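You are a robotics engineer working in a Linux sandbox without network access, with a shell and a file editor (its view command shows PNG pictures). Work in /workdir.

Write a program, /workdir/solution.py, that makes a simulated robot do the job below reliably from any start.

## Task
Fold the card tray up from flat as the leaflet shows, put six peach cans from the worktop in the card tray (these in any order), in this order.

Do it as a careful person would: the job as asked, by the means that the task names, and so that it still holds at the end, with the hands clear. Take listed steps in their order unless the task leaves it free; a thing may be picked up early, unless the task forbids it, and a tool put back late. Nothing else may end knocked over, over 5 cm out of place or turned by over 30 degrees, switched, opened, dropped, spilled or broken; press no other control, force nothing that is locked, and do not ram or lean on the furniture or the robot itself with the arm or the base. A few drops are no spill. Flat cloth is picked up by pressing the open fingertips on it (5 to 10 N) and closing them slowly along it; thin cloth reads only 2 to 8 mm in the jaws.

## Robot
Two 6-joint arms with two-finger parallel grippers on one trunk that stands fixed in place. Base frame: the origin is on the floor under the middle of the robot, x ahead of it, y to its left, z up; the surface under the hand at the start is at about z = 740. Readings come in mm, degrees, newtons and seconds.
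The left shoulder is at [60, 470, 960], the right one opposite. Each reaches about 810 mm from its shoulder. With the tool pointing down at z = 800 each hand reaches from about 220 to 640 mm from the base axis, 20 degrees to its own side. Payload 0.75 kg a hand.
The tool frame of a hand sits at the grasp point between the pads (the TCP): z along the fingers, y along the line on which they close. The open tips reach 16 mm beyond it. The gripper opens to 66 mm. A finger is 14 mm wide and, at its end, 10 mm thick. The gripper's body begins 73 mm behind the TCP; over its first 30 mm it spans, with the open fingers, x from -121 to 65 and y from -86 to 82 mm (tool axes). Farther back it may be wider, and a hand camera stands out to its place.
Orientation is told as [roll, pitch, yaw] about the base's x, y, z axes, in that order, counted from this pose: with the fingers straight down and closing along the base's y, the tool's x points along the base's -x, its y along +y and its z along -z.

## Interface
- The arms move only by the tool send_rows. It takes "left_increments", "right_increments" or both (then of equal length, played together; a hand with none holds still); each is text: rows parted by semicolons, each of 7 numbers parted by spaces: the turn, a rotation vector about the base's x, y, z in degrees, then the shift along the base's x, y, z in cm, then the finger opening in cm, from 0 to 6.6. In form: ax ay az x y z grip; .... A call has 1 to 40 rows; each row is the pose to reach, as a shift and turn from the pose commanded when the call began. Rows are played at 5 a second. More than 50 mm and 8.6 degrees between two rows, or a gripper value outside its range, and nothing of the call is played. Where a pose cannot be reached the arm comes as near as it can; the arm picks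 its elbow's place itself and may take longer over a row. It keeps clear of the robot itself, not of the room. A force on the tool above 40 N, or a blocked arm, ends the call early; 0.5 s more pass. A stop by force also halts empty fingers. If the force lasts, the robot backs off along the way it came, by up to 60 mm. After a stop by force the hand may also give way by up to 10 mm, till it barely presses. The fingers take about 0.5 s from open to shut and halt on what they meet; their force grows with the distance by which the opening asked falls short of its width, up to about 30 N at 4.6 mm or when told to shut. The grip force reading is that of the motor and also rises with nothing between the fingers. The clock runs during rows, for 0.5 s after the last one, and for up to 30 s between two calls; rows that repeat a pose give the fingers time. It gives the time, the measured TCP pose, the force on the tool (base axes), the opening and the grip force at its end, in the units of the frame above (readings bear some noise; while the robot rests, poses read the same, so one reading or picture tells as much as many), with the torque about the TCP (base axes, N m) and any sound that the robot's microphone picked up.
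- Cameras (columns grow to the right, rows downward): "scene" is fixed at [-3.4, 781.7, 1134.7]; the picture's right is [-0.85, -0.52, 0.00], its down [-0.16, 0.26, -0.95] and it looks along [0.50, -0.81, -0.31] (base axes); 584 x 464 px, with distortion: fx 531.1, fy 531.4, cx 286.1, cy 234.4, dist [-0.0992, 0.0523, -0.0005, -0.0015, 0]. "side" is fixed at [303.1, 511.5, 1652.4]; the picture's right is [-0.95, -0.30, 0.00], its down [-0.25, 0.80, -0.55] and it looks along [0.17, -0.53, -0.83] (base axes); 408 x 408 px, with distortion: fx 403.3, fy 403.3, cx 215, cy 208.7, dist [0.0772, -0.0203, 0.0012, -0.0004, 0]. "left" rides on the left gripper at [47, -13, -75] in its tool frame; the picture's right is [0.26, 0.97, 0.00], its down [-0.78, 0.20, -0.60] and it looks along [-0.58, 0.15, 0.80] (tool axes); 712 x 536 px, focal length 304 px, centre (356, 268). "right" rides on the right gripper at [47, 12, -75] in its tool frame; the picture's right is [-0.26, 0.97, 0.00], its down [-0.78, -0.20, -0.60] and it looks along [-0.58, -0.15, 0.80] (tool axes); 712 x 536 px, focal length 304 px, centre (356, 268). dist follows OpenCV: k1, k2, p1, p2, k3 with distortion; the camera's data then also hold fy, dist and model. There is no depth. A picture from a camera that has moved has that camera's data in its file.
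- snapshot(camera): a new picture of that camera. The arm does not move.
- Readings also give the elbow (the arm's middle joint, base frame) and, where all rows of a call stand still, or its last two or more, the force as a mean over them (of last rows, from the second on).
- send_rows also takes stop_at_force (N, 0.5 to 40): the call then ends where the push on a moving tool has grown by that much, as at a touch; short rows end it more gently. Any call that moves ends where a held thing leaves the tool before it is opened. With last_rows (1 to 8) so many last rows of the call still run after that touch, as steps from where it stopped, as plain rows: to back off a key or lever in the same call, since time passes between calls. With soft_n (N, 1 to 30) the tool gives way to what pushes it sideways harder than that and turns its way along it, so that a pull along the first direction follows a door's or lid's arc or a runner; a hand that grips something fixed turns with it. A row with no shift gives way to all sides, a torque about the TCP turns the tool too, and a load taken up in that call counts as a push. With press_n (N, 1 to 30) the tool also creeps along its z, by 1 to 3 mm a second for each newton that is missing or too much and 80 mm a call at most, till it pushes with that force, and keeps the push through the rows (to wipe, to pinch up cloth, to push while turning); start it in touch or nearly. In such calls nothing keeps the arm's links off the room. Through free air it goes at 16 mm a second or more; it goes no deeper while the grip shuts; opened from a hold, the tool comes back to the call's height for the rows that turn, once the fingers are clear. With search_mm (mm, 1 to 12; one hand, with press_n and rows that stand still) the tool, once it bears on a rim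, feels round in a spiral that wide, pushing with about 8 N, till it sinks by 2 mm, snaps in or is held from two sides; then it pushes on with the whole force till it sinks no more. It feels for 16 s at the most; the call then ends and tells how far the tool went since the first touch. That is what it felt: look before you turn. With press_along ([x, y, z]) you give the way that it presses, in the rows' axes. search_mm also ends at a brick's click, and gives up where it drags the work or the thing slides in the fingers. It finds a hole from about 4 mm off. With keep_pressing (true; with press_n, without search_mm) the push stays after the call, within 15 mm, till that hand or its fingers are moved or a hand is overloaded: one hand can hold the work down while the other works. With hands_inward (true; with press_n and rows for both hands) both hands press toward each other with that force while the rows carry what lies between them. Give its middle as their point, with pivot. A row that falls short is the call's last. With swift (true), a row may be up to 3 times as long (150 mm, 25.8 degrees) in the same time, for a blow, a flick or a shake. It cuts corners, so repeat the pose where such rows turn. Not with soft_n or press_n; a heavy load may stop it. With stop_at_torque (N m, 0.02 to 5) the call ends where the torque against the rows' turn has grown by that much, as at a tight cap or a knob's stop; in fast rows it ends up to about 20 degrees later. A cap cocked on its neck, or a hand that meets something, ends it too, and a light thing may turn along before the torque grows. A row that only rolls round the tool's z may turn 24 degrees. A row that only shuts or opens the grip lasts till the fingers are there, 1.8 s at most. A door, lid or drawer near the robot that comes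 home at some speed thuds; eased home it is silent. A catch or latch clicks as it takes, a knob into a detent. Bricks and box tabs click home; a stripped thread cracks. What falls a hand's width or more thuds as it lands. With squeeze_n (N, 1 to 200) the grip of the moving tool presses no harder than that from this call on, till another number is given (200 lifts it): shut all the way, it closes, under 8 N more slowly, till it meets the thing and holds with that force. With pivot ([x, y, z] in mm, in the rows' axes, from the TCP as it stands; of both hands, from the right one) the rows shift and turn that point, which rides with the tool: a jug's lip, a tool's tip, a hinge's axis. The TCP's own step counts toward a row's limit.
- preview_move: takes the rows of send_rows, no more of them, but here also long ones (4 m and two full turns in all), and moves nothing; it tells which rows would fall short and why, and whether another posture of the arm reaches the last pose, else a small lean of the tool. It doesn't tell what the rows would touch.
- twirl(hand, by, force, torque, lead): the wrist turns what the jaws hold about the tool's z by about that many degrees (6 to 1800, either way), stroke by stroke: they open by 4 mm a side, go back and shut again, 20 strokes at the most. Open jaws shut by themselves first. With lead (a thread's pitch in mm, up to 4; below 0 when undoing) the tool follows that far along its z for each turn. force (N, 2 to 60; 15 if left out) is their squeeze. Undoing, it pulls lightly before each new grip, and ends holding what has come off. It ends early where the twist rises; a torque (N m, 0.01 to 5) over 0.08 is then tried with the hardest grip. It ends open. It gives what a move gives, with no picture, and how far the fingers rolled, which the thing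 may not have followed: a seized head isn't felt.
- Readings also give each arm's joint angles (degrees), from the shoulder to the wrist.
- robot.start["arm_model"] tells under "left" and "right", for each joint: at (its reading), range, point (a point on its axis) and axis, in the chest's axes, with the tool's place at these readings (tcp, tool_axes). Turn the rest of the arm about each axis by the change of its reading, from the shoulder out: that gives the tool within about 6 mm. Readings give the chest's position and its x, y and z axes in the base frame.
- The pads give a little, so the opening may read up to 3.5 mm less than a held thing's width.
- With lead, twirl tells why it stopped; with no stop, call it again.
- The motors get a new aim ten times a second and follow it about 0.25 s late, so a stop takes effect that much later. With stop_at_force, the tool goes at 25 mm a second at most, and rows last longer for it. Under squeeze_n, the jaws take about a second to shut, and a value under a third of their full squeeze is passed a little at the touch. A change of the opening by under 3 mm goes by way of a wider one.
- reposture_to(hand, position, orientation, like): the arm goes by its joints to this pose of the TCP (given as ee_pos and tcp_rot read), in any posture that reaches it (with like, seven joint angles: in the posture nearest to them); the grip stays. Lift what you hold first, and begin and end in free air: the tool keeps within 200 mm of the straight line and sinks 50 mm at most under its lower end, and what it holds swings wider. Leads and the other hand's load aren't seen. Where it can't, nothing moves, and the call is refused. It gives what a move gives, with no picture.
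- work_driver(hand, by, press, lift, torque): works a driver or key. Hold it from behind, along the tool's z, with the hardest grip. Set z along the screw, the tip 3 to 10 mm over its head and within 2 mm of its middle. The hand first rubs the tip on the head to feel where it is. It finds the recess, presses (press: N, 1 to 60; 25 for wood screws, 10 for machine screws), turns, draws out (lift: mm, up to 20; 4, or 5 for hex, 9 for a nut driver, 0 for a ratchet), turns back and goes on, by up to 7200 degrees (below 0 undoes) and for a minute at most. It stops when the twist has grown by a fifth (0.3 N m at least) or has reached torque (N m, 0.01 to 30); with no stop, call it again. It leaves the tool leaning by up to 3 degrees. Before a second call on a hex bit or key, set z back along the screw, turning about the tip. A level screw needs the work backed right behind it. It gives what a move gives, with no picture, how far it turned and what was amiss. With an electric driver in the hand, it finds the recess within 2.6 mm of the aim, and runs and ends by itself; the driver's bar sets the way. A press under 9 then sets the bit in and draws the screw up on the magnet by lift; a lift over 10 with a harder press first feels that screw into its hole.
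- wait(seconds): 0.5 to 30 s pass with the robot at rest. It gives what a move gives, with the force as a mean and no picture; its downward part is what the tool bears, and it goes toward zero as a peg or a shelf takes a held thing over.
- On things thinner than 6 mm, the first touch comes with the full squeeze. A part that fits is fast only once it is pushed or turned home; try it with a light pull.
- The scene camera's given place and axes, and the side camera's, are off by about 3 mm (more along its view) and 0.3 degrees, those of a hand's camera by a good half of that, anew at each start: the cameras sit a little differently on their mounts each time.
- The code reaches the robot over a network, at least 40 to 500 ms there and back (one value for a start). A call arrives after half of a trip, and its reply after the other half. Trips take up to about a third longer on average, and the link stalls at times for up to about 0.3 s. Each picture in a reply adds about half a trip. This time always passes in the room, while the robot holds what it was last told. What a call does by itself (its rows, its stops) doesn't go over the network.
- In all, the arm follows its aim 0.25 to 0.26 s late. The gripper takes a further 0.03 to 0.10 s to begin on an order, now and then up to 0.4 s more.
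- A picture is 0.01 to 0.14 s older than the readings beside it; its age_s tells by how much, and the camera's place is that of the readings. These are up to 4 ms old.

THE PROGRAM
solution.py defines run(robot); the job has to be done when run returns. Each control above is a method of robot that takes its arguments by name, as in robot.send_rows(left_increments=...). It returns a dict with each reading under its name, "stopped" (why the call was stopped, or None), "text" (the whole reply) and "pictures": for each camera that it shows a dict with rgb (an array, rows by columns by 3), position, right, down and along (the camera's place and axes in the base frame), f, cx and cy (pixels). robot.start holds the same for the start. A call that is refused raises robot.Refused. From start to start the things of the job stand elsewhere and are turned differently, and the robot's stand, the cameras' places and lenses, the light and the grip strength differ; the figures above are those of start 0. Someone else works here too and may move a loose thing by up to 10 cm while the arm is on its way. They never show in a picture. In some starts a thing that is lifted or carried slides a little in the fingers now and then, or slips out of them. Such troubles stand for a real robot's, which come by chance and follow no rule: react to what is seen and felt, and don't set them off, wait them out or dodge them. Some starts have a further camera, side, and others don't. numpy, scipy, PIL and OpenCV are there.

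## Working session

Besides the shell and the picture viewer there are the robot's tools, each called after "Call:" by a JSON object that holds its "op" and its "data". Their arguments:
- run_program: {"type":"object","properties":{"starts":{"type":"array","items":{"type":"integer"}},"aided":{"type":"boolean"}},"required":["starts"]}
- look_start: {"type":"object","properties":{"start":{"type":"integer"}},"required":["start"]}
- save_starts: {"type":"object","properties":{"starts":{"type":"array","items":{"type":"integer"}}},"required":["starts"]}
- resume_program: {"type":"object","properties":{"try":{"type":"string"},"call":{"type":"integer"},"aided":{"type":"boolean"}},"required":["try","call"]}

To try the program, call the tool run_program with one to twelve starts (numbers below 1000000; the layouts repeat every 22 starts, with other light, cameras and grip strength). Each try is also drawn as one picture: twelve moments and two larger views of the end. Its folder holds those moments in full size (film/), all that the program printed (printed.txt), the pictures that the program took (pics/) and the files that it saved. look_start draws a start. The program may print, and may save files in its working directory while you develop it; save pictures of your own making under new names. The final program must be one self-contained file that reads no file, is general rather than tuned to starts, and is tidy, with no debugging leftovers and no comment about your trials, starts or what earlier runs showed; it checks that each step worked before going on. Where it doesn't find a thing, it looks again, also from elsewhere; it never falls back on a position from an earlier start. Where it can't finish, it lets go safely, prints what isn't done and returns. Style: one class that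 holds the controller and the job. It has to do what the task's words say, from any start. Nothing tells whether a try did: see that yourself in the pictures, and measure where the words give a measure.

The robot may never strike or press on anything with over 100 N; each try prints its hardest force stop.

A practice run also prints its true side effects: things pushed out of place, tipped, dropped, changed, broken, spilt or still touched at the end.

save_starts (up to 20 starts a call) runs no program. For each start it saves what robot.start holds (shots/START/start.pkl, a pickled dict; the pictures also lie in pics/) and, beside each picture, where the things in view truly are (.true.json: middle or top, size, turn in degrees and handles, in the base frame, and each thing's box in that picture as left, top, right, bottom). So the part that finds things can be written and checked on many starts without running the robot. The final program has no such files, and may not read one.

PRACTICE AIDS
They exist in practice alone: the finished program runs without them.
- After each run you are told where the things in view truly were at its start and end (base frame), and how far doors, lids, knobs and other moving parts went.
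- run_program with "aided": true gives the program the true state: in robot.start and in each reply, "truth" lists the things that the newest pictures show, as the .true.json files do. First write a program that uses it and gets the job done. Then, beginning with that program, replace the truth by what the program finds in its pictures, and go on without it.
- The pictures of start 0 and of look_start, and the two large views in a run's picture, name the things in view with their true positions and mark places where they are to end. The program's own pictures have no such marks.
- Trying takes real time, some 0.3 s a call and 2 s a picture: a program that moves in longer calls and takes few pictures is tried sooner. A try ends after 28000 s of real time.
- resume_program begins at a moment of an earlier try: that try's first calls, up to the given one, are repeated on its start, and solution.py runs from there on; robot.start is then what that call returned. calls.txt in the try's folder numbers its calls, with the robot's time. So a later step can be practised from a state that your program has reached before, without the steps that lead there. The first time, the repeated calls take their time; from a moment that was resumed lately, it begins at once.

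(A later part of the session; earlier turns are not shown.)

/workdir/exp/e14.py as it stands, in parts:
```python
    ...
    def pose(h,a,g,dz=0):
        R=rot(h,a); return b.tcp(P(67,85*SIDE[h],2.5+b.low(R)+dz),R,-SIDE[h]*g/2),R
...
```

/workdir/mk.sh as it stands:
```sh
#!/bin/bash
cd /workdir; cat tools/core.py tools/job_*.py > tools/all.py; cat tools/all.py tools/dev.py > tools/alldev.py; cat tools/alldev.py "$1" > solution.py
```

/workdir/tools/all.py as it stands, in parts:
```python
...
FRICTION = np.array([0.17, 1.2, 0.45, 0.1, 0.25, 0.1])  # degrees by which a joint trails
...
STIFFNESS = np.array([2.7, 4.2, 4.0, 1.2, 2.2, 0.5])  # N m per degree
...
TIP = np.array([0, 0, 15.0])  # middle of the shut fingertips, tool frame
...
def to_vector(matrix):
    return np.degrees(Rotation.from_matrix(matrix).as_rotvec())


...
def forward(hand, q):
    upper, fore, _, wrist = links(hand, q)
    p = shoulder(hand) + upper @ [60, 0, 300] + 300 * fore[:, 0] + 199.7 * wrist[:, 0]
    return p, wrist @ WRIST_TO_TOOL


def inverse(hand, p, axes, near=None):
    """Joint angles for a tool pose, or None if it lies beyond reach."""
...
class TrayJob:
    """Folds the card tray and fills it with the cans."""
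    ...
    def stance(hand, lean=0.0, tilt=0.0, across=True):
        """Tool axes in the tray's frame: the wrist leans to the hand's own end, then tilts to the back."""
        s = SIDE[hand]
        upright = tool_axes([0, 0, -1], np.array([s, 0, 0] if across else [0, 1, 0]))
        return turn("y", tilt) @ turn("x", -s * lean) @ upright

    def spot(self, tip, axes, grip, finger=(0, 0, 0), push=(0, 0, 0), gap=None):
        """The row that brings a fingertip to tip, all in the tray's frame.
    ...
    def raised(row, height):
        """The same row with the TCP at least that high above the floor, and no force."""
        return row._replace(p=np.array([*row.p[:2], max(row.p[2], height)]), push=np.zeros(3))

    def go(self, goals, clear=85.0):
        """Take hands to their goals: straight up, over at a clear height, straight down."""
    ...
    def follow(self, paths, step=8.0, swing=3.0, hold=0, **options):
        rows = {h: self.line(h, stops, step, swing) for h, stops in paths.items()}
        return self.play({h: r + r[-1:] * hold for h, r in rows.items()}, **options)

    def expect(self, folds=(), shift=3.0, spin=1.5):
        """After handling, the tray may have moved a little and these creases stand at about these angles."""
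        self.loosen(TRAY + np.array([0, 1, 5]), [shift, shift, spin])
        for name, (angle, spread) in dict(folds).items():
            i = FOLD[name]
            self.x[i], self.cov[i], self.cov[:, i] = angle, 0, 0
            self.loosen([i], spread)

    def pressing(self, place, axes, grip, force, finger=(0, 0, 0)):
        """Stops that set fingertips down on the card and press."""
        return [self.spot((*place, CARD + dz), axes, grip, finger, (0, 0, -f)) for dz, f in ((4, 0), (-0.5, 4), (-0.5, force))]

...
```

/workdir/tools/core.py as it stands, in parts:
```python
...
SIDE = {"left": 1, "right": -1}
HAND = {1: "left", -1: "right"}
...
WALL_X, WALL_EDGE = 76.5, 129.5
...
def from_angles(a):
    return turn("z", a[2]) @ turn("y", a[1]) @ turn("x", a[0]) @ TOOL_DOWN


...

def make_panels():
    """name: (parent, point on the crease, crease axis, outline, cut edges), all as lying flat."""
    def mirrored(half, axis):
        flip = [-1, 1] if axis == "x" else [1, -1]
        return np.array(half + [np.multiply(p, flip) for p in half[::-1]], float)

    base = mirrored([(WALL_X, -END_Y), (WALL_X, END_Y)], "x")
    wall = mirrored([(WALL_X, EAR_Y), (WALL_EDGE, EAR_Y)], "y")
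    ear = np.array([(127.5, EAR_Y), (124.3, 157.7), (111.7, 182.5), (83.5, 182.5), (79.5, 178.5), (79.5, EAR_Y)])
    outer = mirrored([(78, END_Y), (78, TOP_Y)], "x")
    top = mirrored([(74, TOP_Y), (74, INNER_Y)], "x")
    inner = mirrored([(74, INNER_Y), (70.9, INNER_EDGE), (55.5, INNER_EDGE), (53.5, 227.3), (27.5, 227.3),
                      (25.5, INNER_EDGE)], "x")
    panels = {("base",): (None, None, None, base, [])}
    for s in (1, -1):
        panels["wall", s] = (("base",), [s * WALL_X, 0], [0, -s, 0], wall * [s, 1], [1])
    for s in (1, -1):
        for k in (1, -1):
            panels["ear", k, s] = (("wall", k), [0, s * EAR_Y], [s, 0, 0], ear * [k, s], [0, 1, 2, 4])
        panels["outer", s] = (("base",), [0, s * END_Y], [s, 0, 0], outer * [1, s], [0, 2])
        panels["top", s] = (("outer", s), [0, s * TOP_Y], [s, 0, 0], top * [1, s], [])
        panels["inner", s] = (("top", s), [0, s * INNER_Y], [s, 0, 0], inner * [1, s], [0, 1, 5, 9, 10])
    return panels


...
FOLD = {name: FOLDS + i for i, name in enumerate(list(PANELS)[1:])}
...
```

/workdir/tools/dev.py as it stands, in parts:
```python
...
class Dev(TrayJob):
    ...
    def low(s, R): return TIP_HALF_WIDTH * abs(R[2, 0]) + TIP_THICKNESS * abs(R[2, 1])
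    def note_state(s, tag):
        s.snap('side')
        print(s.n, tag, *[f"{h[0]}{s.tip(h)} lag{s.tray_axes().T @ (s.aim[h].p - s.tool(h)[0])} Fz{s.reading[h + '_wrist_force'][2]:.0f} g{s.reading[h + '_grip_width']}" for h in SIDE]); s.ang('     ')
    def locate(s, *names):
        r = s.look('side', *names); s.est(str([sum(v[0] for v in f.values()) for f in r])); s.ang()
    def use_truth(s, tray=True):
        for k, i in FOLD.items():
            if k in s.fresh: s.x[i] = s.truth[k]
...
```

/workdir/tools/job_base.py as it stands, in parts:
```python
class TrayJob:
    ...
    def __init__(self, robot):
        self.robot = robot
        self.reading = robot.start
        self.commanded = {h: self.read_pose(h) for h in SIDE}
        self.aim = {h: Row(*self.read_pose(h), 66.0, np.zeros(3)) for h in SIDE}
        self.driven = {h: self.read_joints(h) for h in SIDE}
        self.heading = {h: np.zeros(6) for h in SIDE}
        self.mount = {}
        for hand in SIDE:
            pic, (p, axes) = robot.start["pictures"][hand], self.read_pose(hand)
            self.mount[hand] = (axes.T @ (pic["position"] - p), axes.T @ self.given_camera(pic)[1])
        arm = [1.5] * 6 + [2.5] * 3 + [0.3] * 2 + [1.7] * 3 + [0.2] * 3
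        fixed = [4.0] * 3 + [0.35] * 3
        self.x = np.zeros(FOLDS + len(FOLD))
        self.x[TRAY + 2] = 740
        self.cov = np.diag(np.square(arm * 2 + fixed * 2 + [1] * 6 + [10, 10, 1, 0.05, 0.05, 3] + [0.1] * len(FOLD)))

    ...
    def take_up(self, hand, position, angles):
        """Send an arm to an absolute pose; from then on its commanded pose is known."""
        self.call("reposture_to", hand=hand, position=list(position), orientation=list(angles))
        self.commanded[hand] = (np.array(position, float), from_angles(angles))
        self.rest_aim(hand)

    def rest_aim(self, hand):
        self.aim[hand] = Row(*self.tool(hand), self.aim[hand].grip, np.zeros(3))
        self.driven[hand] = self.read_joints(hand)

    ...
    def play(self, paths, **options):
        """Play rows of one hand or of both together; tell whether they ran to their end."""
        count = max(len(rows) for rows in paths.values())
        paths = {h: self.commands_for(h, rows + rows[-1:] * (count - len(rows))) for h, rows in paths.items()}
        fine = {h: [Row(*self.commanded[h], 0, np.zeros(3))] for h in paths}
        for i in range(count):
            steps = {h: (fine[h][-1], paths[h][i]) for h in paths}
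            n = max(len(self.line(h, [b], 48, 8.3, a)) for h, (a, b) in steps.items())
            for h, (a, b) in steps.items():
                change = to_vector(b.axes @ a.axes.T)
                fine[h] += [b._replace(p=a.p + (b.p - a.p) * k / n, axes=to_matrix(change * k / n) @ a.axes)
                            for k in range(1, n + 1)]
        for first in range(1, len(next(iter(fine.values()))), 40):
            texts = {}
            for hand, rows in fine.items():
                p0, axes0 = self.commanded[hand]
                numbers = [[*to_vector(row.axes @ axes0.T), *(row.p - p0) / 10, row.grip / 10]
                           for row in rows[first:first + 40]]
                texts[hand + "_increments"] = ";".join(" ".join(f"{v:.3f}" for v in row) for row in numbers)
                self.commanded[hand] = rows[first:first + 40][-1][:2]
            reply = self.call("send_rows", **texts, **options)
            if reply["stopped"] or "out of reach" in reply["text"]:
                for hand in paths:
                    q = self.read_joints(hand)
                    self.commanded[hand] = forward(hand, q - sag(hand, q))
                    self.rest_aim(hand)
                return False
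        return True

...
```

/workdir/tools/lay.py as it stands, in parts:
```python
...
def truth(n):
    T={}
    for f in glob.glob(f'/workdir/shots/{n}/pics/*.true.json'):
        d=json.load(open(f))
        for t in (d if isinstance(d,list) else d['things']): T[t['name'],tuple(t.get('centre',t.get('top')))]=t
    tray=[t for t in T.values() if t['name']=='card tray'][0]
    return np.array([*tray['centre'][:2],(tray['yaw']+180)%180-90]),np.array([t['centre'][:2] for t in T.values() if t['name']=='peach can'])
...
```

```bash
cd /workdir && cat tools/job_fold.py tools/dev.py; cat exp/e18.py
```

```text
    # ------------------------------------------------------------------ working on the tray

    @staticmethod
    def stance(hand, lean=0.0, tilt=0.0, across=True):
        """Tool axes in the tray's frame: the wrist leans to the hand's own end, then tilts to the back."""
        s = SIDE[hand]
        upright = tool_axes([0, 0, -1], np.array([s, 0, 0] if across else [0, 1, 0]))
        return turn("y", tilt) @ turn("x", -s * lean) @ upright

    def spot(self, tip, axes, grip, finger=(0, 0, 0), push=(0, 0, 0), gap=None):
        """The row that brings a fingertip to tip, all in the tray's frame.

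        finger points to the finger that is meant (else: the middle); the height is that of its lowest corner.
        """
        offset = np.sign(np.round(axes[:, 1] @ finger, 6)) * (grip if gap is None else gap) / 2
        corner = TIP_HALF_WIDTH * abs(axes[2, 0]) + TIP_THICKNESS * abs(axes[2, 1])
        p = np.asarray(tip, float) + [0, 0, corner] - axes @ (TIP + [0, offset, 0])
        return Row(self.on_tray(*p), self.tray_axes() @ axes, grip, self.tray_axes() @ push)

    def tip(self, hand, finger=(0, 0, 0)):
        """Where a fingertip is now, in the tray's frame."""
        p, axes = self.tool(hand)
        offset = np.sign(np.round(axes[:, 1] @ self.tray_axes() @ finger, 6)) * self.reading[hand + "_grip_width"] / 2
        return self.tray_axes().T @ (p + axes @ (TIP + [0, offset, 0]) - self.x[TRAY:TRAY + 3])

    @staticmethod
    def raised(row, height):
        """The same row with the TCP at least that high above the floor, and no force."""
        return row._replace(p=np.array([*row.p[:2], max(row.p[2], height)]), push=np.zeros(3))

    def go(self, goals, clear=85.0):
        """Take hands to their goals: straight up, over at a clear height, straight down."""
        paths = {}
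        for hand, goal in goals.items():
            up, over = (self.raised(row, self.x[TRAY + 2] + clear) for row in (self.aim[hand], goal))
            paths[hand] = (self.line(hand, [up]), self.swing(hand, *over[:3], start=up), self.line(hand, [goal], start=over))
        counts = [max(len(parts[i]) for parts in paths.values()) for i in range(3)]
        return self.play({h: sum((part + part[-1:] * (n - len(part)) for part, n in zip(parts, counts)), [])
                          for h, parts in paths.items()})

    def follow(self, paths, step=8.0, swing=3.0, hold=0, **options):
        rows = {h: self.line(h, stops, step, swing) for h, stops in paths.items()}
        return self.play({h: r + r[-1:] * hold for h, r in rows.items()}, **options)

    def expect(self, folds=(), shift=3.0, spin=1.5):
        """After handling, the tray may have moved a little and these creases stand at about these angles."""
        self.loosen(TRAY + np.array([0, 1, 5]), [shift, shift, spin])
        for name, (angle, spread) in dict(folds).items():
            i = FOLD[name]
            self.x[i], self.cov[i], self.cov[:, i] = angle, 0, 0
            self.loosen([i], spread)

    def pressing(self, place, axes, grip, force, finger=(0, 0, 0)):
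        """Stops that set fingertips down on the card and press."""
        return [self.spot((*place, CARD + dz), axes, grip, finger, (0, 0, -f)) for dz, f in ((4, 0), (-0.5, 4), (-0.5, force))]

    def crack_wall(self, k):
        """Pinch a long wall between its edge and the base with both hands and bend it up a little."""
        inward = (-k, 0, 0)
        axes = lambda h, angle: self.stance(h, 22, -k * angle)
        place = {h: (k * 67.5, s * 85) for h, s in SIDE.items()}
        self.go({h: self.spot((*place[h], 35), axes(h, -2.3), 66, inward) for h in SIDE})
        self.locate("left", "right")
        self.follow({h: self.pressing(place[h], axes(h, -2.3), 66, 13, inward) for h in SIDE}, 5)
        pinch = lambda h, angle, gap: self.spot((*place[h], CARD - 0.5), axes(h, angle), 0, inward, (0, 0, -13), gap)
        self.follow({h: [pinch(h, -2.3, 62)] for h in SIDE}, hold=5, squeeze_n=7)
        self.note_state('pinched')
        self.follow({h: [pinch(h, a, 61 - a / 12) for a in (8, 16, 25)] for h in SIDE}, swing=2, hold=3)
        self.note_state('bent')
        self.follow({h: [pinch(h, a, 61 - a / 12) for a in (16, 8)] for h in SIDE}, swing=3)
        self.follow({h: [self.spot((*place[h], 12), axes(h, 4), 66, inward)] for h in SIDE}, squeeze_n=200)
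        self.expect({("wall", k): (10, 6)})

    def raise_wall(self, k, hand):
        """Push a long wall over with one hand while the other holds the base down."""
        s, other, outward = SIDE[hand], HAND[-SIDE[hand]], (k, 0, 0)
        axes, holding, y = self.stance(hand, 27, k * 6), self.stance(other, 22), s * 45
        place = (-k * 20, y - s * 28)
        self.go({hand: self.spot((k * 135, y, 45), axes, 66, outward), other: self.spot((*place, 45), holding, 66)})
        self.locate(hand, other)
        self.follow({other: self.pressing(place, holding, 40, 15), hand: [self.spot((k * 135, y, 0), axes, 66, outward)]})

        def on_arc(angle, grip, load=1.0):
            c, n = np.cos(np.radians(angle)), np.sin(np.radians(angle))
            radial, normal = np.array([k * c, 0, n]), np.array([-k * n, 0, c])
            tip = [k * WALL_X, y, 1.5] - 1.5 * normal + (53 * radial - [0, 0, 9] if angle < 90 else 44 * radial)
            force = -5 * radial * (angle < 80) + np.interp(angle, [10, 30, 90, 130], [0, 6, 7, 9]) * normal
            return self.spot(tip, axes, grip, outward, load * force)

        start = max(self.x[FOLD["wall", k]], 8)
        self.follow({hand: [on_arc(a, 66) for a in np.linspace(start, 85, 12)]})
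        self.note_state('85')
        self.follow({hand: [on_arc(85, 66, 0), on_arc(85, 66, 0)._replace(p=on_arc(85, 66, 0).p + self.tray_axes() @ [k * 40, 0, 0]),
                            on_arc(85, 66, 0)._replace(p=on_arc(85, 66, 0).p + self.tray_axes() @ [k * 40, 0, 30])]}, 15)
        axes = self.stance(hand, 27)
        self.follow({hand: [self.spot((k * 135, y, 70), axes, 0), self.spot((k * 135, y, 28), axes, 0)]}, 15)

        def shut_on_arc(angle, load=1.0):
            c, n = np.cos(np.radians(angle)), np.sin(np.radians(angle))
            radial, normal = np.array([k * c, 0, n]), np.array([-k * n, 0, c])
            tip = [k * (WALL_X + TIP_THICKNESS), y, 1.5] - 1.5 * normal + 44 * radial
            return self.spot(tip, axes, 0, push=load * np.interp(angle, [50, 90, 130], [0, 7, 8]) * normal)

        self.follow({hand: [shut_on_arc(a) for a in np.linspace(60, 133, 10)]})
        self.note_state('133')
        self.call("wait", seconds=30)
        self.note_state('held')
        self.follow({hand: [shut_on_arc(a, 0) for a in np.linspace(125, 60, 5)]}, 12)
        self.expect({("wall", k): (76, 8)})

    def turn_ears(self, s):
        """Turn in the two ears of one end while the other hand holds the base down."""
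        hand, other = HAND[s], HAND[-s]
        holding, place = self.stance(other, 15), (0, -s * 30)
        axes = self.stance(hand, 5)
        self.go({hand: self.spot((0, s * 120, 110), axes, 66), other: self.spot((*place, 75), holding, 66)})
        self.locate(hand, other)
        self.follow({other: self.pressing(place, holding, 50, 14)}, 12)
        for k in (1, -1):
            wall = np.radians(self.x[FOLD["wall", k]])
            radial, inward = np.array([k * np.cos(wall), 0, np.sin(wall)]), np.array([-k * np.sin(wall), 0, np.cos(wall)])

            def on_arc(angle, load=1.0):
                c, n = np.cos(np.radians(angle)), np.sin(np.radians(angle))
                along, normal = c * np.array([0, s, 0]) + n * inward, c * inward - n * np.array([0, s, 0])
                tip = [k * WALL_X, s * EAR_Y, 1.5] + 32 * radial + 45 * along - 12 * normal
                return self.spot(tip, axes, 0, push=load * np.interp(angle, [0, 40, 150], [0, 1.5, 2.5]) * normal)

            self.go({hand: on_arc(-20)})
            self.follow({hand: [on_arc(a) for a in np.linspace(0, 155, 12)]}, 12)
            self.note_state('ear')
            self.call("wait", seconds=5)
            self.follow({hand: [on_arc(a, 0) for a in np.linspace(140, 65, 5)]}, 15)
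            self.expect({("ear", k, s): (85, 10)}, 1, 0.5)
            self.note_state('let go')


import pickle, os, time
np.set_printoptions(precision=1, suppress=True, linewidth=200)
def short(name): return name[0][0].upper() + ''.join('+' if s > 0 else '-' for s in name[1:])
class Dev(TrayJob):
    def __init__(s, robot, state=None):
        s.n = 0; s.truth = {}; s.flip = None; s.log = []; s.fresh = set()
        if state:
            s.__dict__.update(pickle.load(open(state, 'rb'))); s.robot = robot; s.reading = robot.start if 'left_ee_pos' in robot.start else s.reading
            if not hasattr(s, 'driven'):
                s.driven = {h: s.read_joints(h) for h in SIDE}; s.aim = {h: (*s.aim[h], 66., np.zeros(3)) for h in SIDE}
            s.aim = {h: Row(*a) for h, a in s.aim.items()}
        else:
            TrayJob.__init__(s, robot); s.note(robot.start)
    def note(s, r):
        T = r.get('truth') or []
        if r.get('pictures'): s.fresh = set()
        for t in T:
            if t['name'] == 'card tray':
                s.truth['tray'] = t
                if s.flip is None: s.flip = 1 if t['yaw'] < 0 else -1
        for t in T:
            w = t['name'].split()[2:]
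            if 'now' in t and t['name'].startswith('card'):
                sg = lambda k: s.flip * (1 if k in ('left', 'back') else -1)
                k = ('wall', sg(w[0])) if len(w) == 2 else ('ear', sg(w[1]), sg(w[0])) if w[2] == 'ear' else ('top' if w[2] == 'top' else w[1], sg(w[0]))
                s.truth[k] = t['now']; s.fresh.add(k)
        if T: s.cans_true = [t for t in T if t['name'] == 'peach can']
    def call(s, control, **a):
        r = TrayJob.call(s, control, **a); s.n += 1; s.note(r)
        odd = [l for l in r['text'].split('\n') if not l.startswith(('time', 'left_', 'right_', 'chest', 'stops so', 'left joints', 'right joints', 'taken'))]
        if odd and control != 'preview_move': print('  !!', s.n, odd)
        if control == 'send_rows': s.log.append((s.n, {k: v for k, v in r.items() if k not in ('truth', 'text', 'pictures')}, {h: tuple(a) for h, a in s.commanded.items()}, {h: tuple(a) for h, a in s.aim.items()}, dict(s.heading), s.x.copy()))
        return r
    def picture(s, name):
        pic = TrayJob.picture(s, name)
        pickle.dump(dict(pic={k: v for k, v in pic.items() if k not in ('red', 'light')}, x=s.x, cov=s.cov, mount=s.mount, truth=dict(s.truth), fresh=set(s.fresh),
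                         rd={k: v for k, v in s.reading.items() if k not in ('pictures', 'truth')}), open(f'snap{s.n:03d}_{name}.pkl', 'wb'))
        return pic
    def snap(s, *names):
        for n in names: s.picture(n)
    def save(s, tag=''):
        d = {k: v for k, v in s.__dict__.items() if k != 'robot'}; d['reading'] = {k: v for k, v in s.reading.items() if k != 'pictures'}
        d['aim'] = {h: tuple(a) for h, a in s.aim.items()}
        pickle.dump(d, open(f'state{s.n}.pkl', 'wb')); print('STATE', s.n, tag)
    def true_tray(s):
        t = s.truth['tray']; return np.array([*t['centre'], wrap(t['yaw'] + 90 * s.flip)])
    def ang(s, tag=''):
        print(s.n, tag, 'true', s.true_tray(), s.truth['tray'].get('tilt'), ' '.join(f"{short(k)}{s.truth[k]:.0f}{'' if k in s.fresh else '?'}" for k in FOLD if k in s.truth and abs(s.truth[k]) >= .5))
    def est(s, tag=''):
        sd = np.sqrt(np.diag(s.cov))
        print(s.n, tag, 'est ', s.x[[TRAY, TRAY + 1, TRAY + 2, TRAY + 5]], sd[[TRAY, TRAY + 1, TRAY + 2, TRAY + 5]], ' '.join(f"{short(k)}{s.x[i]:.0f}~{sd[i]:.0f}" for k, i in FOLD.items() if abs(s.x[i]) >= .5))
    def st(s, h, tag='', side=0):
        p, R = s.tool(h); T = s.tray_axes(); g = s.reading[h + '_grip_width']; o = s.on_tray(0, 0, 0)
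        print(f'{s.n} {tag} {h[0]} tip', *[T.T @ (p + R @ (TIP + [0, k * g / 2, 0]) - o) for k in ((1, -1) if side == 2 else (side,))], 'lag', T.T @ (s.aim[h][0] - p), 'F', T.T @ np.array(s.reading[h + '_wrist_force']), 'g', g)
    def low(s, R): return TIP_HALF_WIDTH * abs(R[2, 0]) + TIP_THICKNESS * abs(R[2, 1])
    def note_state(s, tag):
        s.snap('side')
        print(s.n, tag, *[f"{h[0]}{s.tip(h)} lag{s.tray_axes().T @ (s.aim[h].p - s.tool(h)[0])} Fz{s.reading[h + '_wrist_force'][2]:.0f} g{s.reading[h + '_grip_width']}" for h in SIDE]); s.ang('     ')
    def locate(s, *names):
        r = s.look('side', *names); s.est(str([sum(v[0] for v in f.values()) for f in r])); s.ang()
    def use_truth(s, tray=True):
        for k, i in FOLD.items():
            if k in s.fresh: s.x[i] = s.truth[k]
    def begin(s):
        t = s.true_tray(); s.x[[TRAY, TRAY + 1, TRAY + 5]] = t[[0, 1, 3]]
        pics = {n: s.prepare(n, p) for n, p in s.robot.start['pictures'].items()}
        for h in SIDE: print(s.fit_fingers(pics[h]), s.x[ARM[h] + 11:][:3])
        for p in pics.values(): s.fit_card(p)
        for h, k in SIDE.items(): s.take_up(h, [320, 230 * k, 960], [0, 0, -20 * k])
        T = s.tray_axes()
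        for tip, z, yaw in [((-70, 130, 130), (0, -.1, -1), 20), ((-40, 110, 90), (.1, -.5, -1), 90), ((30, 110, 70), (.3, -.5, -1), 140), ((-60, 120, 70), (-.1, -.3, -1), -10)]:
            P = {}
            for h, k in SIDE.items():
                m = np.array([1, k, 1]); R = tool_axes(T @ (z * m), T @ turn('z', -k * yaw)[:, 1])
                P[h] = s.swing(h, s.tcp(s.on_tray(*(tip * m)), R), R)
            s.play(P); s.look('left', 'right')
        s.est(); s.ang(); s.save('calibrated')
def run(robot):
    b=Dev(robot,'/workdir/runs/010_start9/state14.pkl'); self=b
    for k,sq,lean,tilt,y,nx in ((1,7,22,2.3,85,67.5),(1,4.5,22,2.3,85,67.5),(1,7,22,3.1,85,67.5),(1,4.5,22,3.1,85,67.5),(1,5.5,15,2.7,103,67.5),(1,5.5,32,2.7,85,67.5),(1,3,22,2.7,85,67.5),(1,7,22,2.3,85,67.5)):
        inward=(-k,0,0); axes=lambda h,angle: self.stance(h,lean,-k*angle); place={h:(k*nx,s*y) for h,s in SIDE.items()}
        self.go({h:self.spot((*place[h],35),axes(h,-tilt),66,inward) for h in SIDE},clear=50)
        self.look('left','right'); b.ang('before')
        self.follow({h:self.pressing(place[h],axes(h,-tilt),66,13,inward) for h in SIDE},5)
        pinch=lambda h,angle,gap: self.spot((*place[h],CARD-.5),axes(h,angle),52,inward,(0,0,-13),gap)
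        self.follow({h:[pinch(h,-tilt,62)] for h in SIDE},hold=5,squeeze_n=sq)
        low=b.low(axes('left',-tilt)); G=lambda:[b.reading[h+'_grip_width'] for h in SIDE]
        print('CONFIG',sq,lean,tilt,'far z',[round(b.tip(h,(k,0,0))[2]-low,1) for h in SIDE],'near z',[round(b.tip(h,inward)[2]-low,1) for h in SIDE],G(),[b.reading[h+'_grip_force'] for h in SIDE]); o=[]
        for a in (6,12,16,20,24,28,32,36):
            self.follow({h:[pinch(h,a,61-a/12)] for h in SIDE},swing=3); o.append(f"{a}:{G()[0]:.1f}/{G()[1]:.1f}")
            if max(G())<53.5: break
        print('   ',*o)
        self.follow({h:[self.aim[h]._replace(grip=66,push=np.zeros(3)),self.raised(self.aim[h]._replace(grip=66),800)] for h in SIDE},squeeze_n=200)
        b.snap('side'); b.ang('   rest')
        A=lambda h:self.stance(h,22)
        self.go({h:self.spot((k*100,s*85,45),A(h),30) for h,s in SIDE.items()},clear=50)
        self.follow({h:self.pressing((k*100,s*85),A(h),30,12) for h,s in SIDE.items()},hold=10)
        self.expect({('wall',k):(3,4)})
```

```bash
cd /workdir && cat tools/lay.py && python3 tools/lay.py && cat tools/mont.py tools/crop.py && ls v
```

```text
import sys,json,glob,pickle; sys.path.insert(0,'/workdir/tools')
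from all import *
def truth(n):
    T={}
    for f in glob.glob(f'/workdir/shots/{n}/pics/*.true.json'):
        d=json.load(open(f))
        for t in (d if isinstance(d,list) else d['things']): T[t['name'],tuple(t.get('centre',t.get('top')))]=t
    tray=[t for t in T.values() if t['name']=='card tray'][0]
    return np.array([*tray['centre'][:2],(tray['yaw']+180)%180-90]),np.array([t['centre'][:2] for t in T.values() if t['name']=='peach can'])
def rect(pic,z=740,res=3):
    X,Y=np.meshgrid(np.arange(900,120,-res),np.arange(520,-520,-res),indexing='ij'); P=np.stack([X,Y,0*X+z],-1).astype(float)
    cam=TrayJob.given_camera(pic); px=project(pic,cam,P).astype(np.float32)
    return cv2.remap(pic['rgb'],px[...,0],px[...,1],cv2.INTER_LINEAR)
if __name__=='__main__':
    ims=[]
    for n in range(22):
        st=pickle.load(open(f'/workdir/shots/{n}/start.pkl','rb')); tr,cans=truth(n)
        im=(255*(rect(st['pictures']['side'])[...,::-1]/255.)**.6).astype(np.uint8).copy()
        uv=lambda p:(int((520-p[1])/3),int((900-p[0])/3))
        R=turn('z',tr[2])[:2,:2]
        for pn in PANELS.values(): cv2.polylines(im,[np.array([uv(tr[:2]+R@p) for p in pn[3]])],True,(255,255,0))
        for c in cans: cv2.circle(im,uv(c),9,(0,255,0),1)
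        cv2.putText(im,str(n),(4,18),0,.7,(0,255,255),2); ims.append(im)
        print(n,tr,' '.join('(%d,%d)'%tuple(R.T@(c-tr[:2])) for c in cans[np.argsort(cans[:,1])]))
    ims+=[ims[0]*0]*2
    cv2.imwrite('/workdir/v/a.png',np.vstack([np.hstack(ims[i:i+4]) for i in range(0,24,4)]))
0 [486. -35.  -8.] (-76,-328) (-8,-293) (134,-254) (13,338) (-74,354) (-160,344)
1 [392. -11. -29.] (81,-330) (258,-182) (136,-242) (-195,219) (-133,278) (-48,358)
2 [374. -47.  13.] (-29,-265) (123,-298) (-115,-240) (6,302) (111,331) (232,343)
3 [488.  52.  -8.] (-64,-408) (23,-375) (131,-356) (-62,246) (25,265) (-159,260)
4 [513. -46.   7.] (-151,-336) (0,-277) (-108,-260) (35,310) (169,303) (-41,335)
5 [395. -16.  17.] (-185,-283) (116,-324) (-86,-258) (21,311) (190,276) (120,330)
6 [428. -63.  13.] (79,-343) (-34,-279) (-108,-223) (101,282) (8,304) (245,260)
7 [496.  26.  -1.] (-116,-380) (-34,-342) (59,-320) (140,245) (-141,247) (-42,287)
8 [440. -47.   3.] (-3,-310) (168,-301) (-87,-274) (237,265) (35,292) (-44,311)
9 [405. -49.  10.] (-152,-274) (117,-299) (-50,-264) (206,260) (67,324) (-17,357)
10 [394. -21.  -5.] (-107,-373) (112,-339) (-62,-285) (51,258) (-50,258) (-151,273)
11 [497. -76.  30.] (-63,-310) (-169,-212) (-224,-133) (279,149) (113,300) (41,355)
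12 [477.  -9.  17.] (-150,-302) (82,-332) (-52,-285) (111,258) (30,301) (291,249)
13 [440. -53. -18.] (60,-288) (154,-255) (-42,-302) (31,317) (-136,323) (-226,337)
14 [407.  50.  -4.] (-60,-398) (24,-355) (118,-337) (188,196) (-119,217) (-23,275)
15 [426. -37.   8.] (-162,-325) (-71,-315) (71,-310) (-69,313) (19,308) (194,283)
16 [438.  41. -42.] (126,-396) (258,-255) (164,-325) (-269,63) (-221,146) (-333,122)
17 [414.  36. -31.] (253,-274) (175,-309) (73,-326) (76,266) (-221,168) (-148,229)
18 [458. -38.  12.] (38,-341) (-142,-295) (-63,-307) (221,225) (65,264) (-8,353)
19 [495.  -4.   1.] (-86,-309) (96,-302) (5,-277) (-68,266) (179,321) (-54,359)
20 [501.  -2.   1.] (89,-364) (-48,-355) (-129,-343) (165,247) (-122,264) (-40,265)
21 [454.  61.  -2.] (92,-371) (-26,-358) (-125,-345) (111,233) (-57,258) (-154,258)
import sys,glob,pickle,cv2,numpy as np,os
# usage: mont.py run cols scale [n1 n2 ... | cam]
run=sorted(glob.glob(f'/workdir/runs/{sys.argv[1]}*'))[-1] if sys.argv[1]!='L' else sorted(glob.glob('/workdir/runs/*'))[-1]
cols=int(sys.argv[2]); W=int(sys.argv[3]); sel=sys.argv[4:]
fs=sorted(glob.glob(run+'/snap*.pkl'),key=lambda f:int(os.path.basename(f)[4:].split('_')[0]))
if sel: fs=[f for f in fs if str(int(os.path.basename(f)[4:].split('_')[0])) in sel or f.split('_')[-1][:-4] in sel]
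ims=[]
for f in fs:
    im=pickle.load(open(f,'rb'))['pic']['rgb'][...,::-1]
    im=(255*(im/255.)**0.65).astype(np.uint8)
    im=cv2.resize(im,(W,int(W*.76)),interpolation=cv2.INTER_AREA if W<600 else cv2.INTER_CUBIC)
    cv2.putText(im,os.path.basename(f)[4:-4],(4,16),0,.55,(0,255,255),2); ims.append(im)
while len(ims)%cols: ims.append(ims[0]*0)
cv2.imwrite('/workdir/v/a.png',np.vstack([np.hstack(ims[i:i+cols]) for i in range(0,len(ims),cols)]))
import sys,glob,pickle,cv2,numpy as np,os
# crop.py run cols x0 y0 w h zoom sel...
run=sorted(glob.glob(f'/workdir/runs/{sys.argv[1]}*'))[-1] if sys.argv[1]!='L' else sorted(glob.glob('/workdir/runs/*'))[-1]
cols,x0,y0,w,h=map(int,sys.argv[2:7]); z=float(sys.argv[7]); sel=sys.argv[8:]
fs=sorted(glob.glob(run+'/snap*.pkl'),key=lambda f:int(os.path.basename(f)[4:].split('_')[0]))
if sel: fs=[f for f in fs if str(int(os.path.basename(f)[4:].split('_')[0])) in sel or f.split('_')[-1][:-4] in sel]
ims=[]
for f in fs:
    im=pickle.load(open(f,'rb'))['pic']['rgb'][y0:y0+h,x0:x0+w,::-1]
    im=cv2.resize((255*(im/255.)**0.65).astype(np.uint8),None,fx=z,fy=z,interpolation=cv2.INTER_CUBIC)
    cv2.putText(im,os.path.basename(f)[4:-4],(4,16),0,.55,(0,255,255),2); ims.append(im)
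while len(ims)%cols: ims.append(ims[0]*0)
cv2.imwrite('/workdir/v/a.png',np.vstack([np.hstack(ims[i:i+cols]) for i in range(0,len(ims),cols)]))
a.png
avg.npy
b.png
cal.pkl
fits.pkl
m_left.png
m_right.png
m_scene.png
mount.pkl
```

View /workdir/v/a.png

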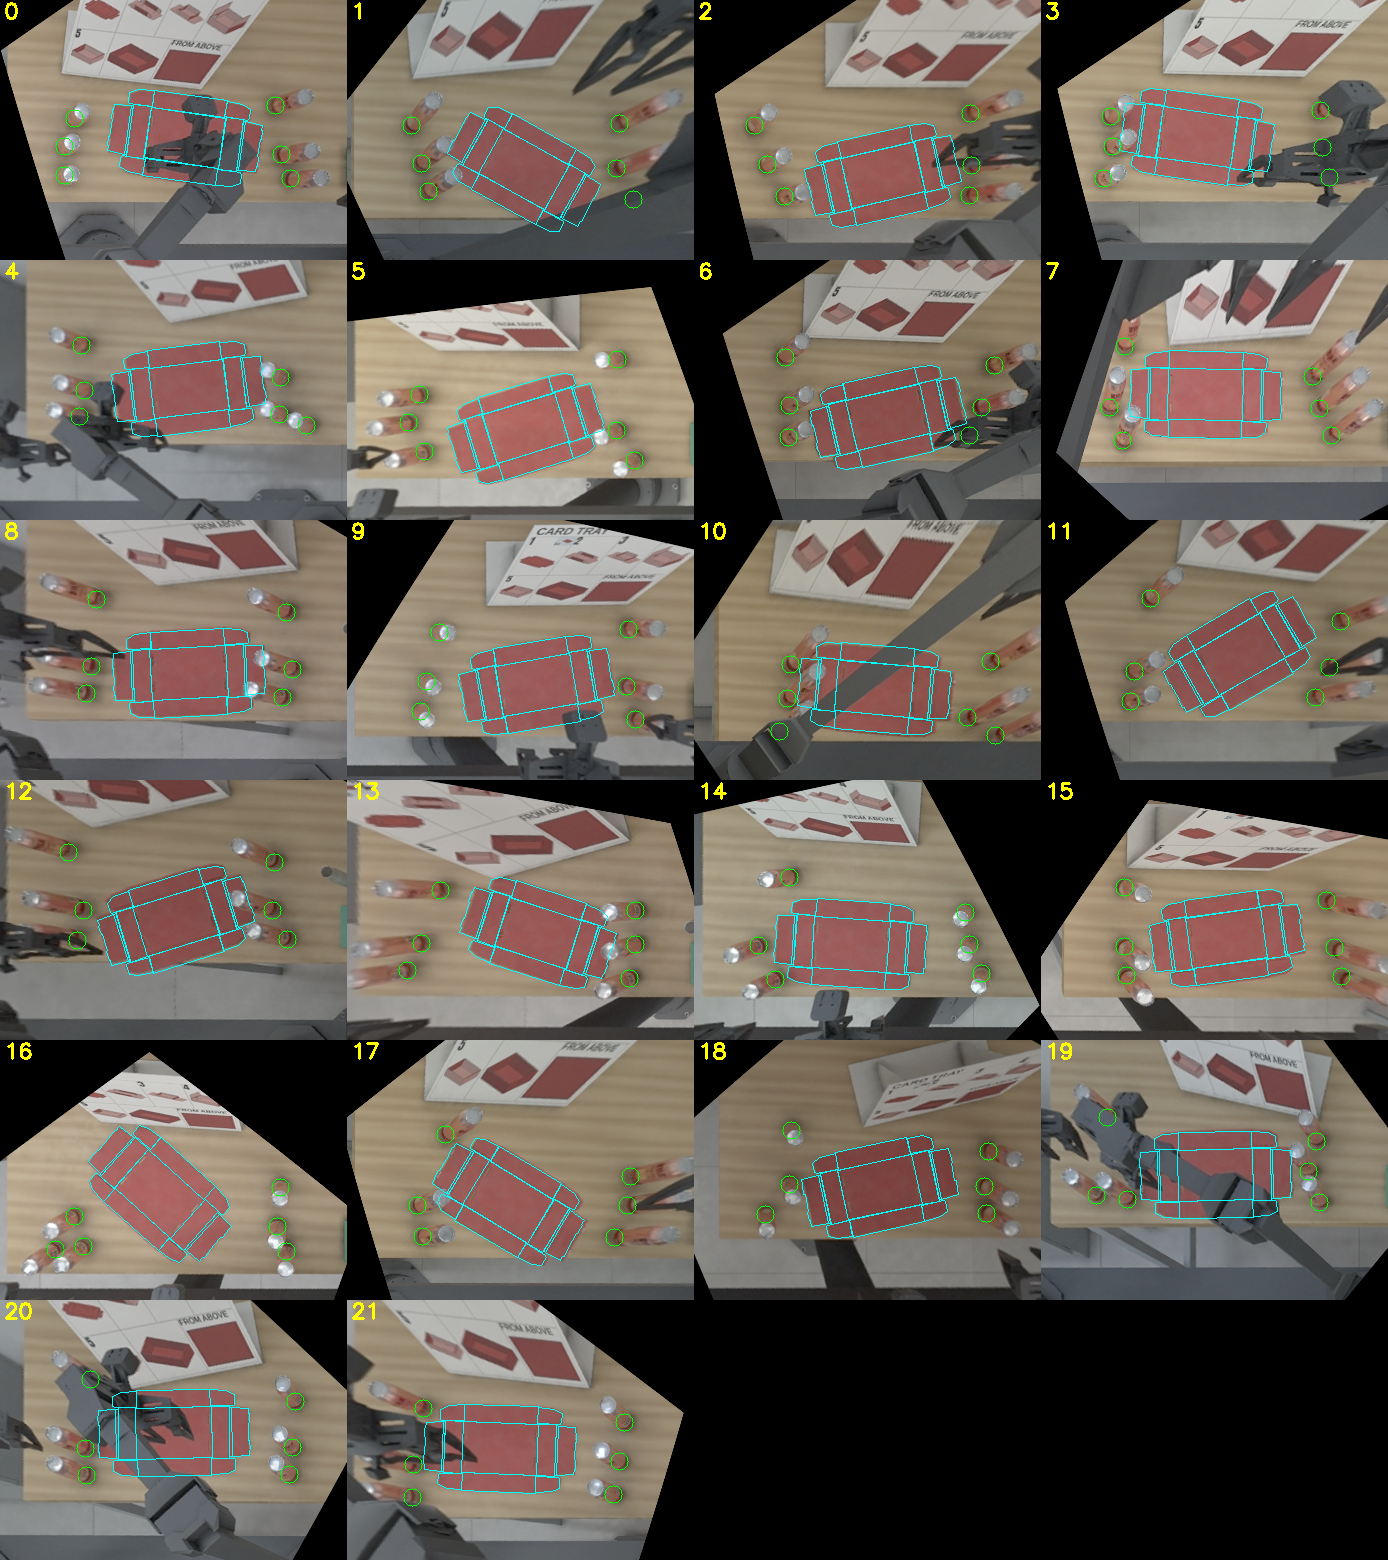

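```bash
cd /workdir && cat > /tmp/t.py <<'E'
import sys; sys.path.insert(0,'/workdir/tools')
from all import *
np.set_printoptions(precision=0,suppress=True,linewidth=200)
def cond(h,q):
    # force read from friction torques
    p,A=forward(h,q); J=np.array([np.r_[(forward(h,q+d)[0]-p)/1000,np.radians(to_vector(forward(h,q+d)[1]@A.T))]/np.radians(.01) for d in np.eye(6)*.01]).T
    return np.sqrt((np.linalg.inv(J.T)[:3]**2)@(FRICTION*STIFFNESS)**2).max()
for X in (350,400,450):
  for k in (1,-1):
    for lean in (15,25):
      o=[]
      for a in (-3,25,45):
        R=TrayJob.stance('left',lean,-k*a); tip=np.array([X+k*67,85-30,743]); off=np.sign(R[:,1]@[-k,0,0])*30
        q=inverse('left',tip-R@(TIP+[0,off,0]),R); o.append(f"{q} f{cond('left',q):.0f}" if q is not None else 'None')
      print(X,k,lean,*o)
E
python3 /tmp/t.py
```

```text
350 1 15 [ 42.  52.  67.  16.  54. -56.] f16 [ 50.  41.  91. -24.  22. -23.] f12 [ 57.  41. 101. -95.  26.  47.] f13
350 1 25 [ 39.  50.  76.  30.  45. -70.] f15 [ 47.  40.  97.   3.   8. -52.] f12 [  53.   40.  107. -133.   21.   81.] f14
350 -1 15 [ 63.  33. 108.  10.  25. -36.] f13 [ 52.  40.  93.  36.  56. -58.] f12 [ 46.  51.  79.  43.  78. -58.] f12
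350 -1 25 [ 61.  31. 115.  44.  14. -71.] f14 [ 49.  38. 101.  50.  48. -72.] f13 [ 44.  48.  89.  53.  70. -67.] f12
400 1 15 [ 39.  61.  48.  15.  64. -57.] f25 [ 46.  46.  80. -15.  26. -35.] f13 [ 52.  45.  93. -90.  22.  36.] f12
400 1 25 [ 36.  57.  60.  27.  53. -68.] f20 [ 43.  45.  87.  12.  14. -64.] f12 [  48.   43.   98. -133.   16.   77.] f13
400 -1 15 [ 57.  36. 101.  12.  29. -43.] f12 [ 47.  45.  83.  33.  62. -58.] f12 [ 42.  57.  66.  41.  85. -56.] f16
400 -1 25 [ 54.  34. 109.  40.  19. -72.] f13 [ 45.  42.  92.  45.  54. -70.] f12 [ 40.  53.  77.  49.  76. -63.] f14
450 1 15 None [ 42.  53.  67.  -9.  32. -45.] f16 [ 47.  49.  83. -78.  20.  20.] f12
450 1 25 [ 33.  70.  34.  25.  66. -64.] f43 [ 39.  51.  74.  14.  21. -68.] f15 [  44.   48.   88. -126.   10.   66.] f12
450 -1 15 [ 52.  40.  93.  12.  34. -48.] f12 [ 43.  51.  71.  30.  69. -57.] f15 [ 39.  66.  47.  39.  94. -52.] f25
450 -1 25 [ 49.  38. 101.  36.  25. -72.] f12 [ 41.  48.  80.  41.  60. -67.] f13 [ 36.  60.  61.  46.  84. -59.] f19
```

```bash
cd /workdir && python3 - <<'E'
import re
s=open('tools/core.py').read()
s=s.replace('''def make_panels():''','''def hand_balls(row):
    """Balls (middle, radius) that cover a gripper in this pose."""
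    balls = [(0, s * (row.grip / 2 + 3.5 + 0.29 * d), 15 - d, 5 + 0.2 * d) for s in (1, -1) for d in (4, 15, 28, 43, 60, 78)]
    balls += [(0, y, -90, 23) for y in (-63, -32, 0, 32, 63)]
    balls += [(42, 0, -85, 32), (-96, 0, -110, 32), (-55, 0, -112, 26), (0, 0, -130, 42), (0, 0, -185, 42)]
    balls = np.array(balls)
    return row.p + balls[:, :3] @ row.axes.T, balls[:, 3]


def gap_between(one, other):
    (a, size_a), (b, size_b) = hand_balls(one), hand_balls(other)
    return (np.linalg.norm(a[:, None] - b, axis=2) - size_a[:, None] - size_b).min()


def make_panels():''')
s+='''

class Interrupted(Exception):
    """A move was stopped on its way."""
'''
open('tools/core.py','w').write(s)
s=open('tools/job_base.py').read()
s=s.replace('''                    self.rest_aim(hand)
                return False
        return True
''','''                    self.rest_aim(hand)
                    self.adrift.add(hand)
                raise Interrupted(reply["stopped"] or "out of reach")
''').replace('''Play rows of one hand or of both together; tell whether they ran to their end.''','Play rows of one hand or of both together.')
s=s.replace('''        self.mount = {}
''','''        self.adrift = set(SIDE)
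        self.mount = {}
''').replace('''from_angles(angles))
        self.rest_aim(hand)
''','''from_angles(angles))
        self.adrift.discard(hand)
        self.rest_aim(hand)
''')
open('tools/job_base.py','w').write(s)
s=open('tools/dev.py').read()
s=s.replace("s.fresh = set()\n        if state:","s.fresh = set(); s.adrift = set()\n        if state:")
s+='''    def play(s, paths, **o):
        n = max(len(r) for r in paths.values()); P = {h: (paths.get(h) or [s.aim[h]]) for h in SIDE}
        g = min(gap_between(*[P[h][min(i, len(P[h]) - 1)] for h in SIDE]) for i in range(n))
        if g < 8: print(f'  ?? {s.n} hand gap {g:.0f}')
        return TrayJob.play(s, paths, **o)
'''
open('tools/dev.py','w').write(s)
E
cat > exp/e19.py <<'E'
def run(robot):
    b=Dev(robot,'/workdir/runs/010_start9/state14.pkl'); self=b
    for k,hand,N,lean in ((1,'left',10,27),(-1,'right',10,20)):
      for attempt in range(2):
        s, other, outward = SIDE[hand], HAND[-SIDE[hand]], (k, 0, 0)
        axes, holding, y = self.stance(hand, lean, k * 5), self.stance(other, 35), s * 30
        place = (k * 5, y - s * 30)
        self.go({hand: self.spot((k * 136, y, 40), axes, 66, outward), other: self.spot((*place, 40), holding, 50)},clear=60)
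        self.locate(hand, other)
        start=max(self.x[FOLD['wall',k]],0)
        self.follow({other: self.pressing(place, holding, 50, 16), hand: [self.spot((k * 136, y, 0), axes, 66, outward,(0,0,-3))]})
        def on_arc(angle,push):
            c, n = np.cos(np.radians(angle)), np.sin(np.radians(angle))
            radial, normal = np.array([k * c, 0, n]), np.array([-k * n, 0, c])
            tip = [k * WALL_X, y, 1.5] - 1.5 * normal + 53 * radial - [0,0,np.interp(angle,[0,10,40],[0,53*np.sin(np.radians(min(start,10))),9])]
            return self.spot(tip, axes, 66, outward, -push[0]*radial+push[1]*normal)
        self.follow({hand:[self.spot((k * 129, y, 0), axes, 66, outward,(-k*N,0,-2))]},step=4)
        print('touch',self.tip(hand,outward)-[0,0,b.low(axes)],b.reading[hand+'_wrist_force'])
        self.follow({hand:[on_arc(a,(np.interp(a,[0,30,60],[N,N,5]),np.interp(a,[0,25,90],[1,6,7]))) for a in (8,18,28,38,48,58)]},step=20)
        b.note_state('lifted')
        if b.truth['wall',k]>30: break
        self.follow({other:[self.raised(self.aim[other],790)]})
        self.expect({('wall',k):(3,4)})
      self.follow({hand:[on_arc(a,(0,0)) for a in (45,30)]+[self.spot((k*150,y,25),axes,66,outward)]},step=15)
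      b.note_state('rest'); b.use_truth(); self.expect()
E
./mk.sh exp/e19.py
```

```text
(no output)
```

Call:
{"op": "resume_program", "data": {"try": "010_start9", "call": 14, "aided": true}}

```text
start 9: the program crashed; ended at 50 s after 27 calls; force stops 1, the hardest at 40 N; side effects: can tray is still touched; picture: runs/024_start9/film.png
truly, at the start (base frame, mm): card tray middle [405.0, -49.0, 741.0], turned -80.0 degrees; peach can middle [563.0, 243.0, 785.0], turned -9.0 degrees; card tray inside top [409.0, -48.0, 743.0], turned -80.0 degrees; peach can middle [401.0, -318.0, 785.0], turned -46.0 degrees; peach can middle [326.0, 300.0, 785.0], turned -140.0 degrees; peach can middle [573.0, -323.0, 785.0], turned -133.0 degrees; peach can middle [415.0, 282.0, 785.0], turned -85.0 degrees; peach can middle [303.0, -346.0, 785.0], turned -117.0 degrees; card tray right front ear middle [330.0, -209.0, 741.0], turned to 0.0 degrees (shut 90.0, open 0.0); card tray right outer wall middle [430.0, -187.0, 741.0], turned to 0.0 degrees (shut 90.0, open 0.0); card tray right wall top middle [435.0, -216.0, 741.0], turned to 0.0 degrees (shut 90.0, open 0.0); card tray right inner wall middle [440.0, -245.0, 741.0], turned to 0.0 degrees (shut 90.0, open 0.0); card tray front wall middle [304.0, -67.0, 741.0], turned to 0.0 degrees (shut 90.0, open 0.0); card tray right back ear middle [531.0, -173.0, 741.0], turned to 0.0 degrees (shut 90.0, open 0.0); card tray left wall top middle [375.0, 118.0, 741.0], turned to 0.0 degrees (shut 90.0, open 0.0); card tray left inner wall middle [370.0, 147.0, 741.0], turned to 0.0 degrees (shut 90.0, open 0.0)
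truly, at the end (base frame, mm): card tray middle [401.0, -50.0, 741.0], turned -78.0 degrees; peach can middle [563.0, 243.0, 785.0], turned -9.0 degrees; card tray inside top [405.0, -49.0, 743.0], turned -78.0 degrees; peach can middle [401.0, -318.0, 785.0], turned -46.0 degrees; peach can middle [326.0, 300.0, 785.0], turned -140.0 degrees; peach can middle [573.0, -323.0, 785.0], turned -133.0 degrees; peach can middle [415.0, 282.0, 785.0], turned -85.0 degrees; peach can middle [303.0, -346.0, 785.0], turned -117.0 degrees; card tray front wall middle [300.0, -72.0, 742.0], turned to 0.0 degrees (shut 90.0, open 0.0); card tray back wall middle [502.0, -28.0, 742.0], turned to 0.1 degrees (shut 90.0, open 0.0); card tray right front ear middle [332.0, -213.0, 742.0], turned to 0.1 degrees (shut 90.0, open 0.0); card tray left outer wall middle [371.0, 87.0, 742.0], turned to 0.9 degrees (shut 90.0, open 0.0); card tray right outer wall middle [431.0, -187.0, 742.0], turned to 0.2 degrees (shut 90.0, open 0.0); card tray left wall top middle [365.0, 116.0, 742.0], turned to -0.0 degrees (shut 90.0, open 0.0); card tray left front ear middle [271.0, 70.0, 742.0], turned to 0.2 degrees (shut 90.0, open 0.0); card tray right wall top middle [437.0, -216.0, 742.0], turned to -0.0 degrees (shut 90.0, open 0.0)
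truly, parts that move: card tray right front ear turns from 90 (shut) to 0 (open) degrees: 0 at the start, 0 to 0.1 on the way, 0.1 at the end; card tray right outer wall turns from 90 (shut) to 0 (open) degrees: 0 at the start, 0 to 0.8 on the way, 0.2 at the end; card tray right wall top turns from 90 (shut) to 0 (open) degrees: 0 at the start, 0 to 0 on the way, -0 at the end; card tray right inner wall turns from 90 (shut) to 0 (open) degrees: 0 at the start, 0 to 0 on the way, 0 at the end; card tray front wall turns from 90 (shut) to 0 (open) degrees: 0 at the start, 0 to 0.2 on the way, 0 at the end; card tray right back ear turns from 90 (shut) to 0 (open) degrees: 0 at the start, 0 to 0 on the way, 0 at the end; card tray left wall top turns from 90 (shut) to 0 (open) degrees: 0 at the start, 0 to 0 on the way, -0 at the end; card tray left inner wall turns from 90 (shut) to 0 (open) degrees: 0 at the start, 0 to 0 on the way, 0 at the end
18 [204, 101, 84] est  [402.6 -50.1 739.5  10.1] [1.9 1.8 0.9 0.2] 
18  true [405. -49. 741.  10.] 0 
touch [128.8  30.8   0.4] [19.8, -6.6, -1.6]
22 lifted l[52.4 24.7 35.8] lag[20.   5.6  6.7] Fz-2 g65.9 r[ 2.4 -1.3  6.3] lag[ 2.6  1.3 -0.7] Fz24 g50.1
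22       true [402. -49. 741.  11.] 0 O-1
27 [204, 100, 87] est  [398.1 -51.8 739.5  10.8] [1.9 1.9 0.9 0.2] 
27  true [401. -51. 741.  11.] 0 O-0
touch [129.1  30.2   0.5] [11.4, 0.8, -2.3]
31 lifted l[51.3 24.3 34.5] lag[21.2  6.   7.9] Fz-2 g65.9 r[ 2.6 -0.4  6.2] lag[ 2.3  0.3 -0.7] Fz23 g49.8
31       true [399. -50. 741.  12.] 0 O-1
34 rest l[116.9  30.4  34.4] lag[ 0.2 -0.4 -3.4] Fz1 g65.9 r[ 4.5  1.8 38.3] lag[ 0.5 -1.8 -0.1] Fz-3 g50.0
34       true [398. -51. 741.  12.] 0 O-1
38 [231, 126, 81] est  [395.4 -51.9 739.5  11.5] [1.9 1.9 0.9 0.2] O-1~0
38  true [398. -51. 741.  12.] 0 O-1
touch [-129.3  -30.9    0.8] [-16.8, -12.1, 10.2]
  ?? 40 hand gap 8
  !! 41 ['stopped in row 3 (left hand): the force on the tool passed its limit at 40 N (the readings are from after the stop); the commanded pose is now the measured one']
Traceback (most recent call last):
  File "solution.py", line 777, in run
    self.follow({hand:[on_arc(a,(np.interp(a,[0,30,60],[N,N,5]),np.interp(a,[0,25,90],[1,6,7]))) for a in (8,18,28,38,48,58)]},step=20)
    ~~~~~~~~~~~^^^^^^^^^^^^^^^^^^^^^^^^^^^^^^^^^^^^^^^^^^^^^^^^^^^^^^^^^^^^^^^^^^^^^^^^^^^^^^^^^^^^^^^^^^^^^^^^^^^^^^^^^^^^^^^^^^^^^^^^
  File "solution.py", line 582, in follow
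    return self.play({h: r + r[-1:] * hold for h, r in rows.items()}, **options)
           ~~~~~~~~~^^^^^^^^^^^^^^^^^^^^^^^^^^^^^^^^^^^^^^^^^^^^^^^^^^^^^^^^^^^^
  File "solution.py", line 758, in play
    return TrayJob.play(s, paths, **o)
           ~~~~~~~~~~~~^^^^^^^^^^^^^^^
  File "solution.py", line 359, in play
    raise Interrupted(reply["stopped"] or "out of reach")
<run_path>.Interrupted: stopped in row 3 (left hand): the force on the tool passed its limit at 40 N (the readings are from after the stop); the commanded pose is now the measured one
```

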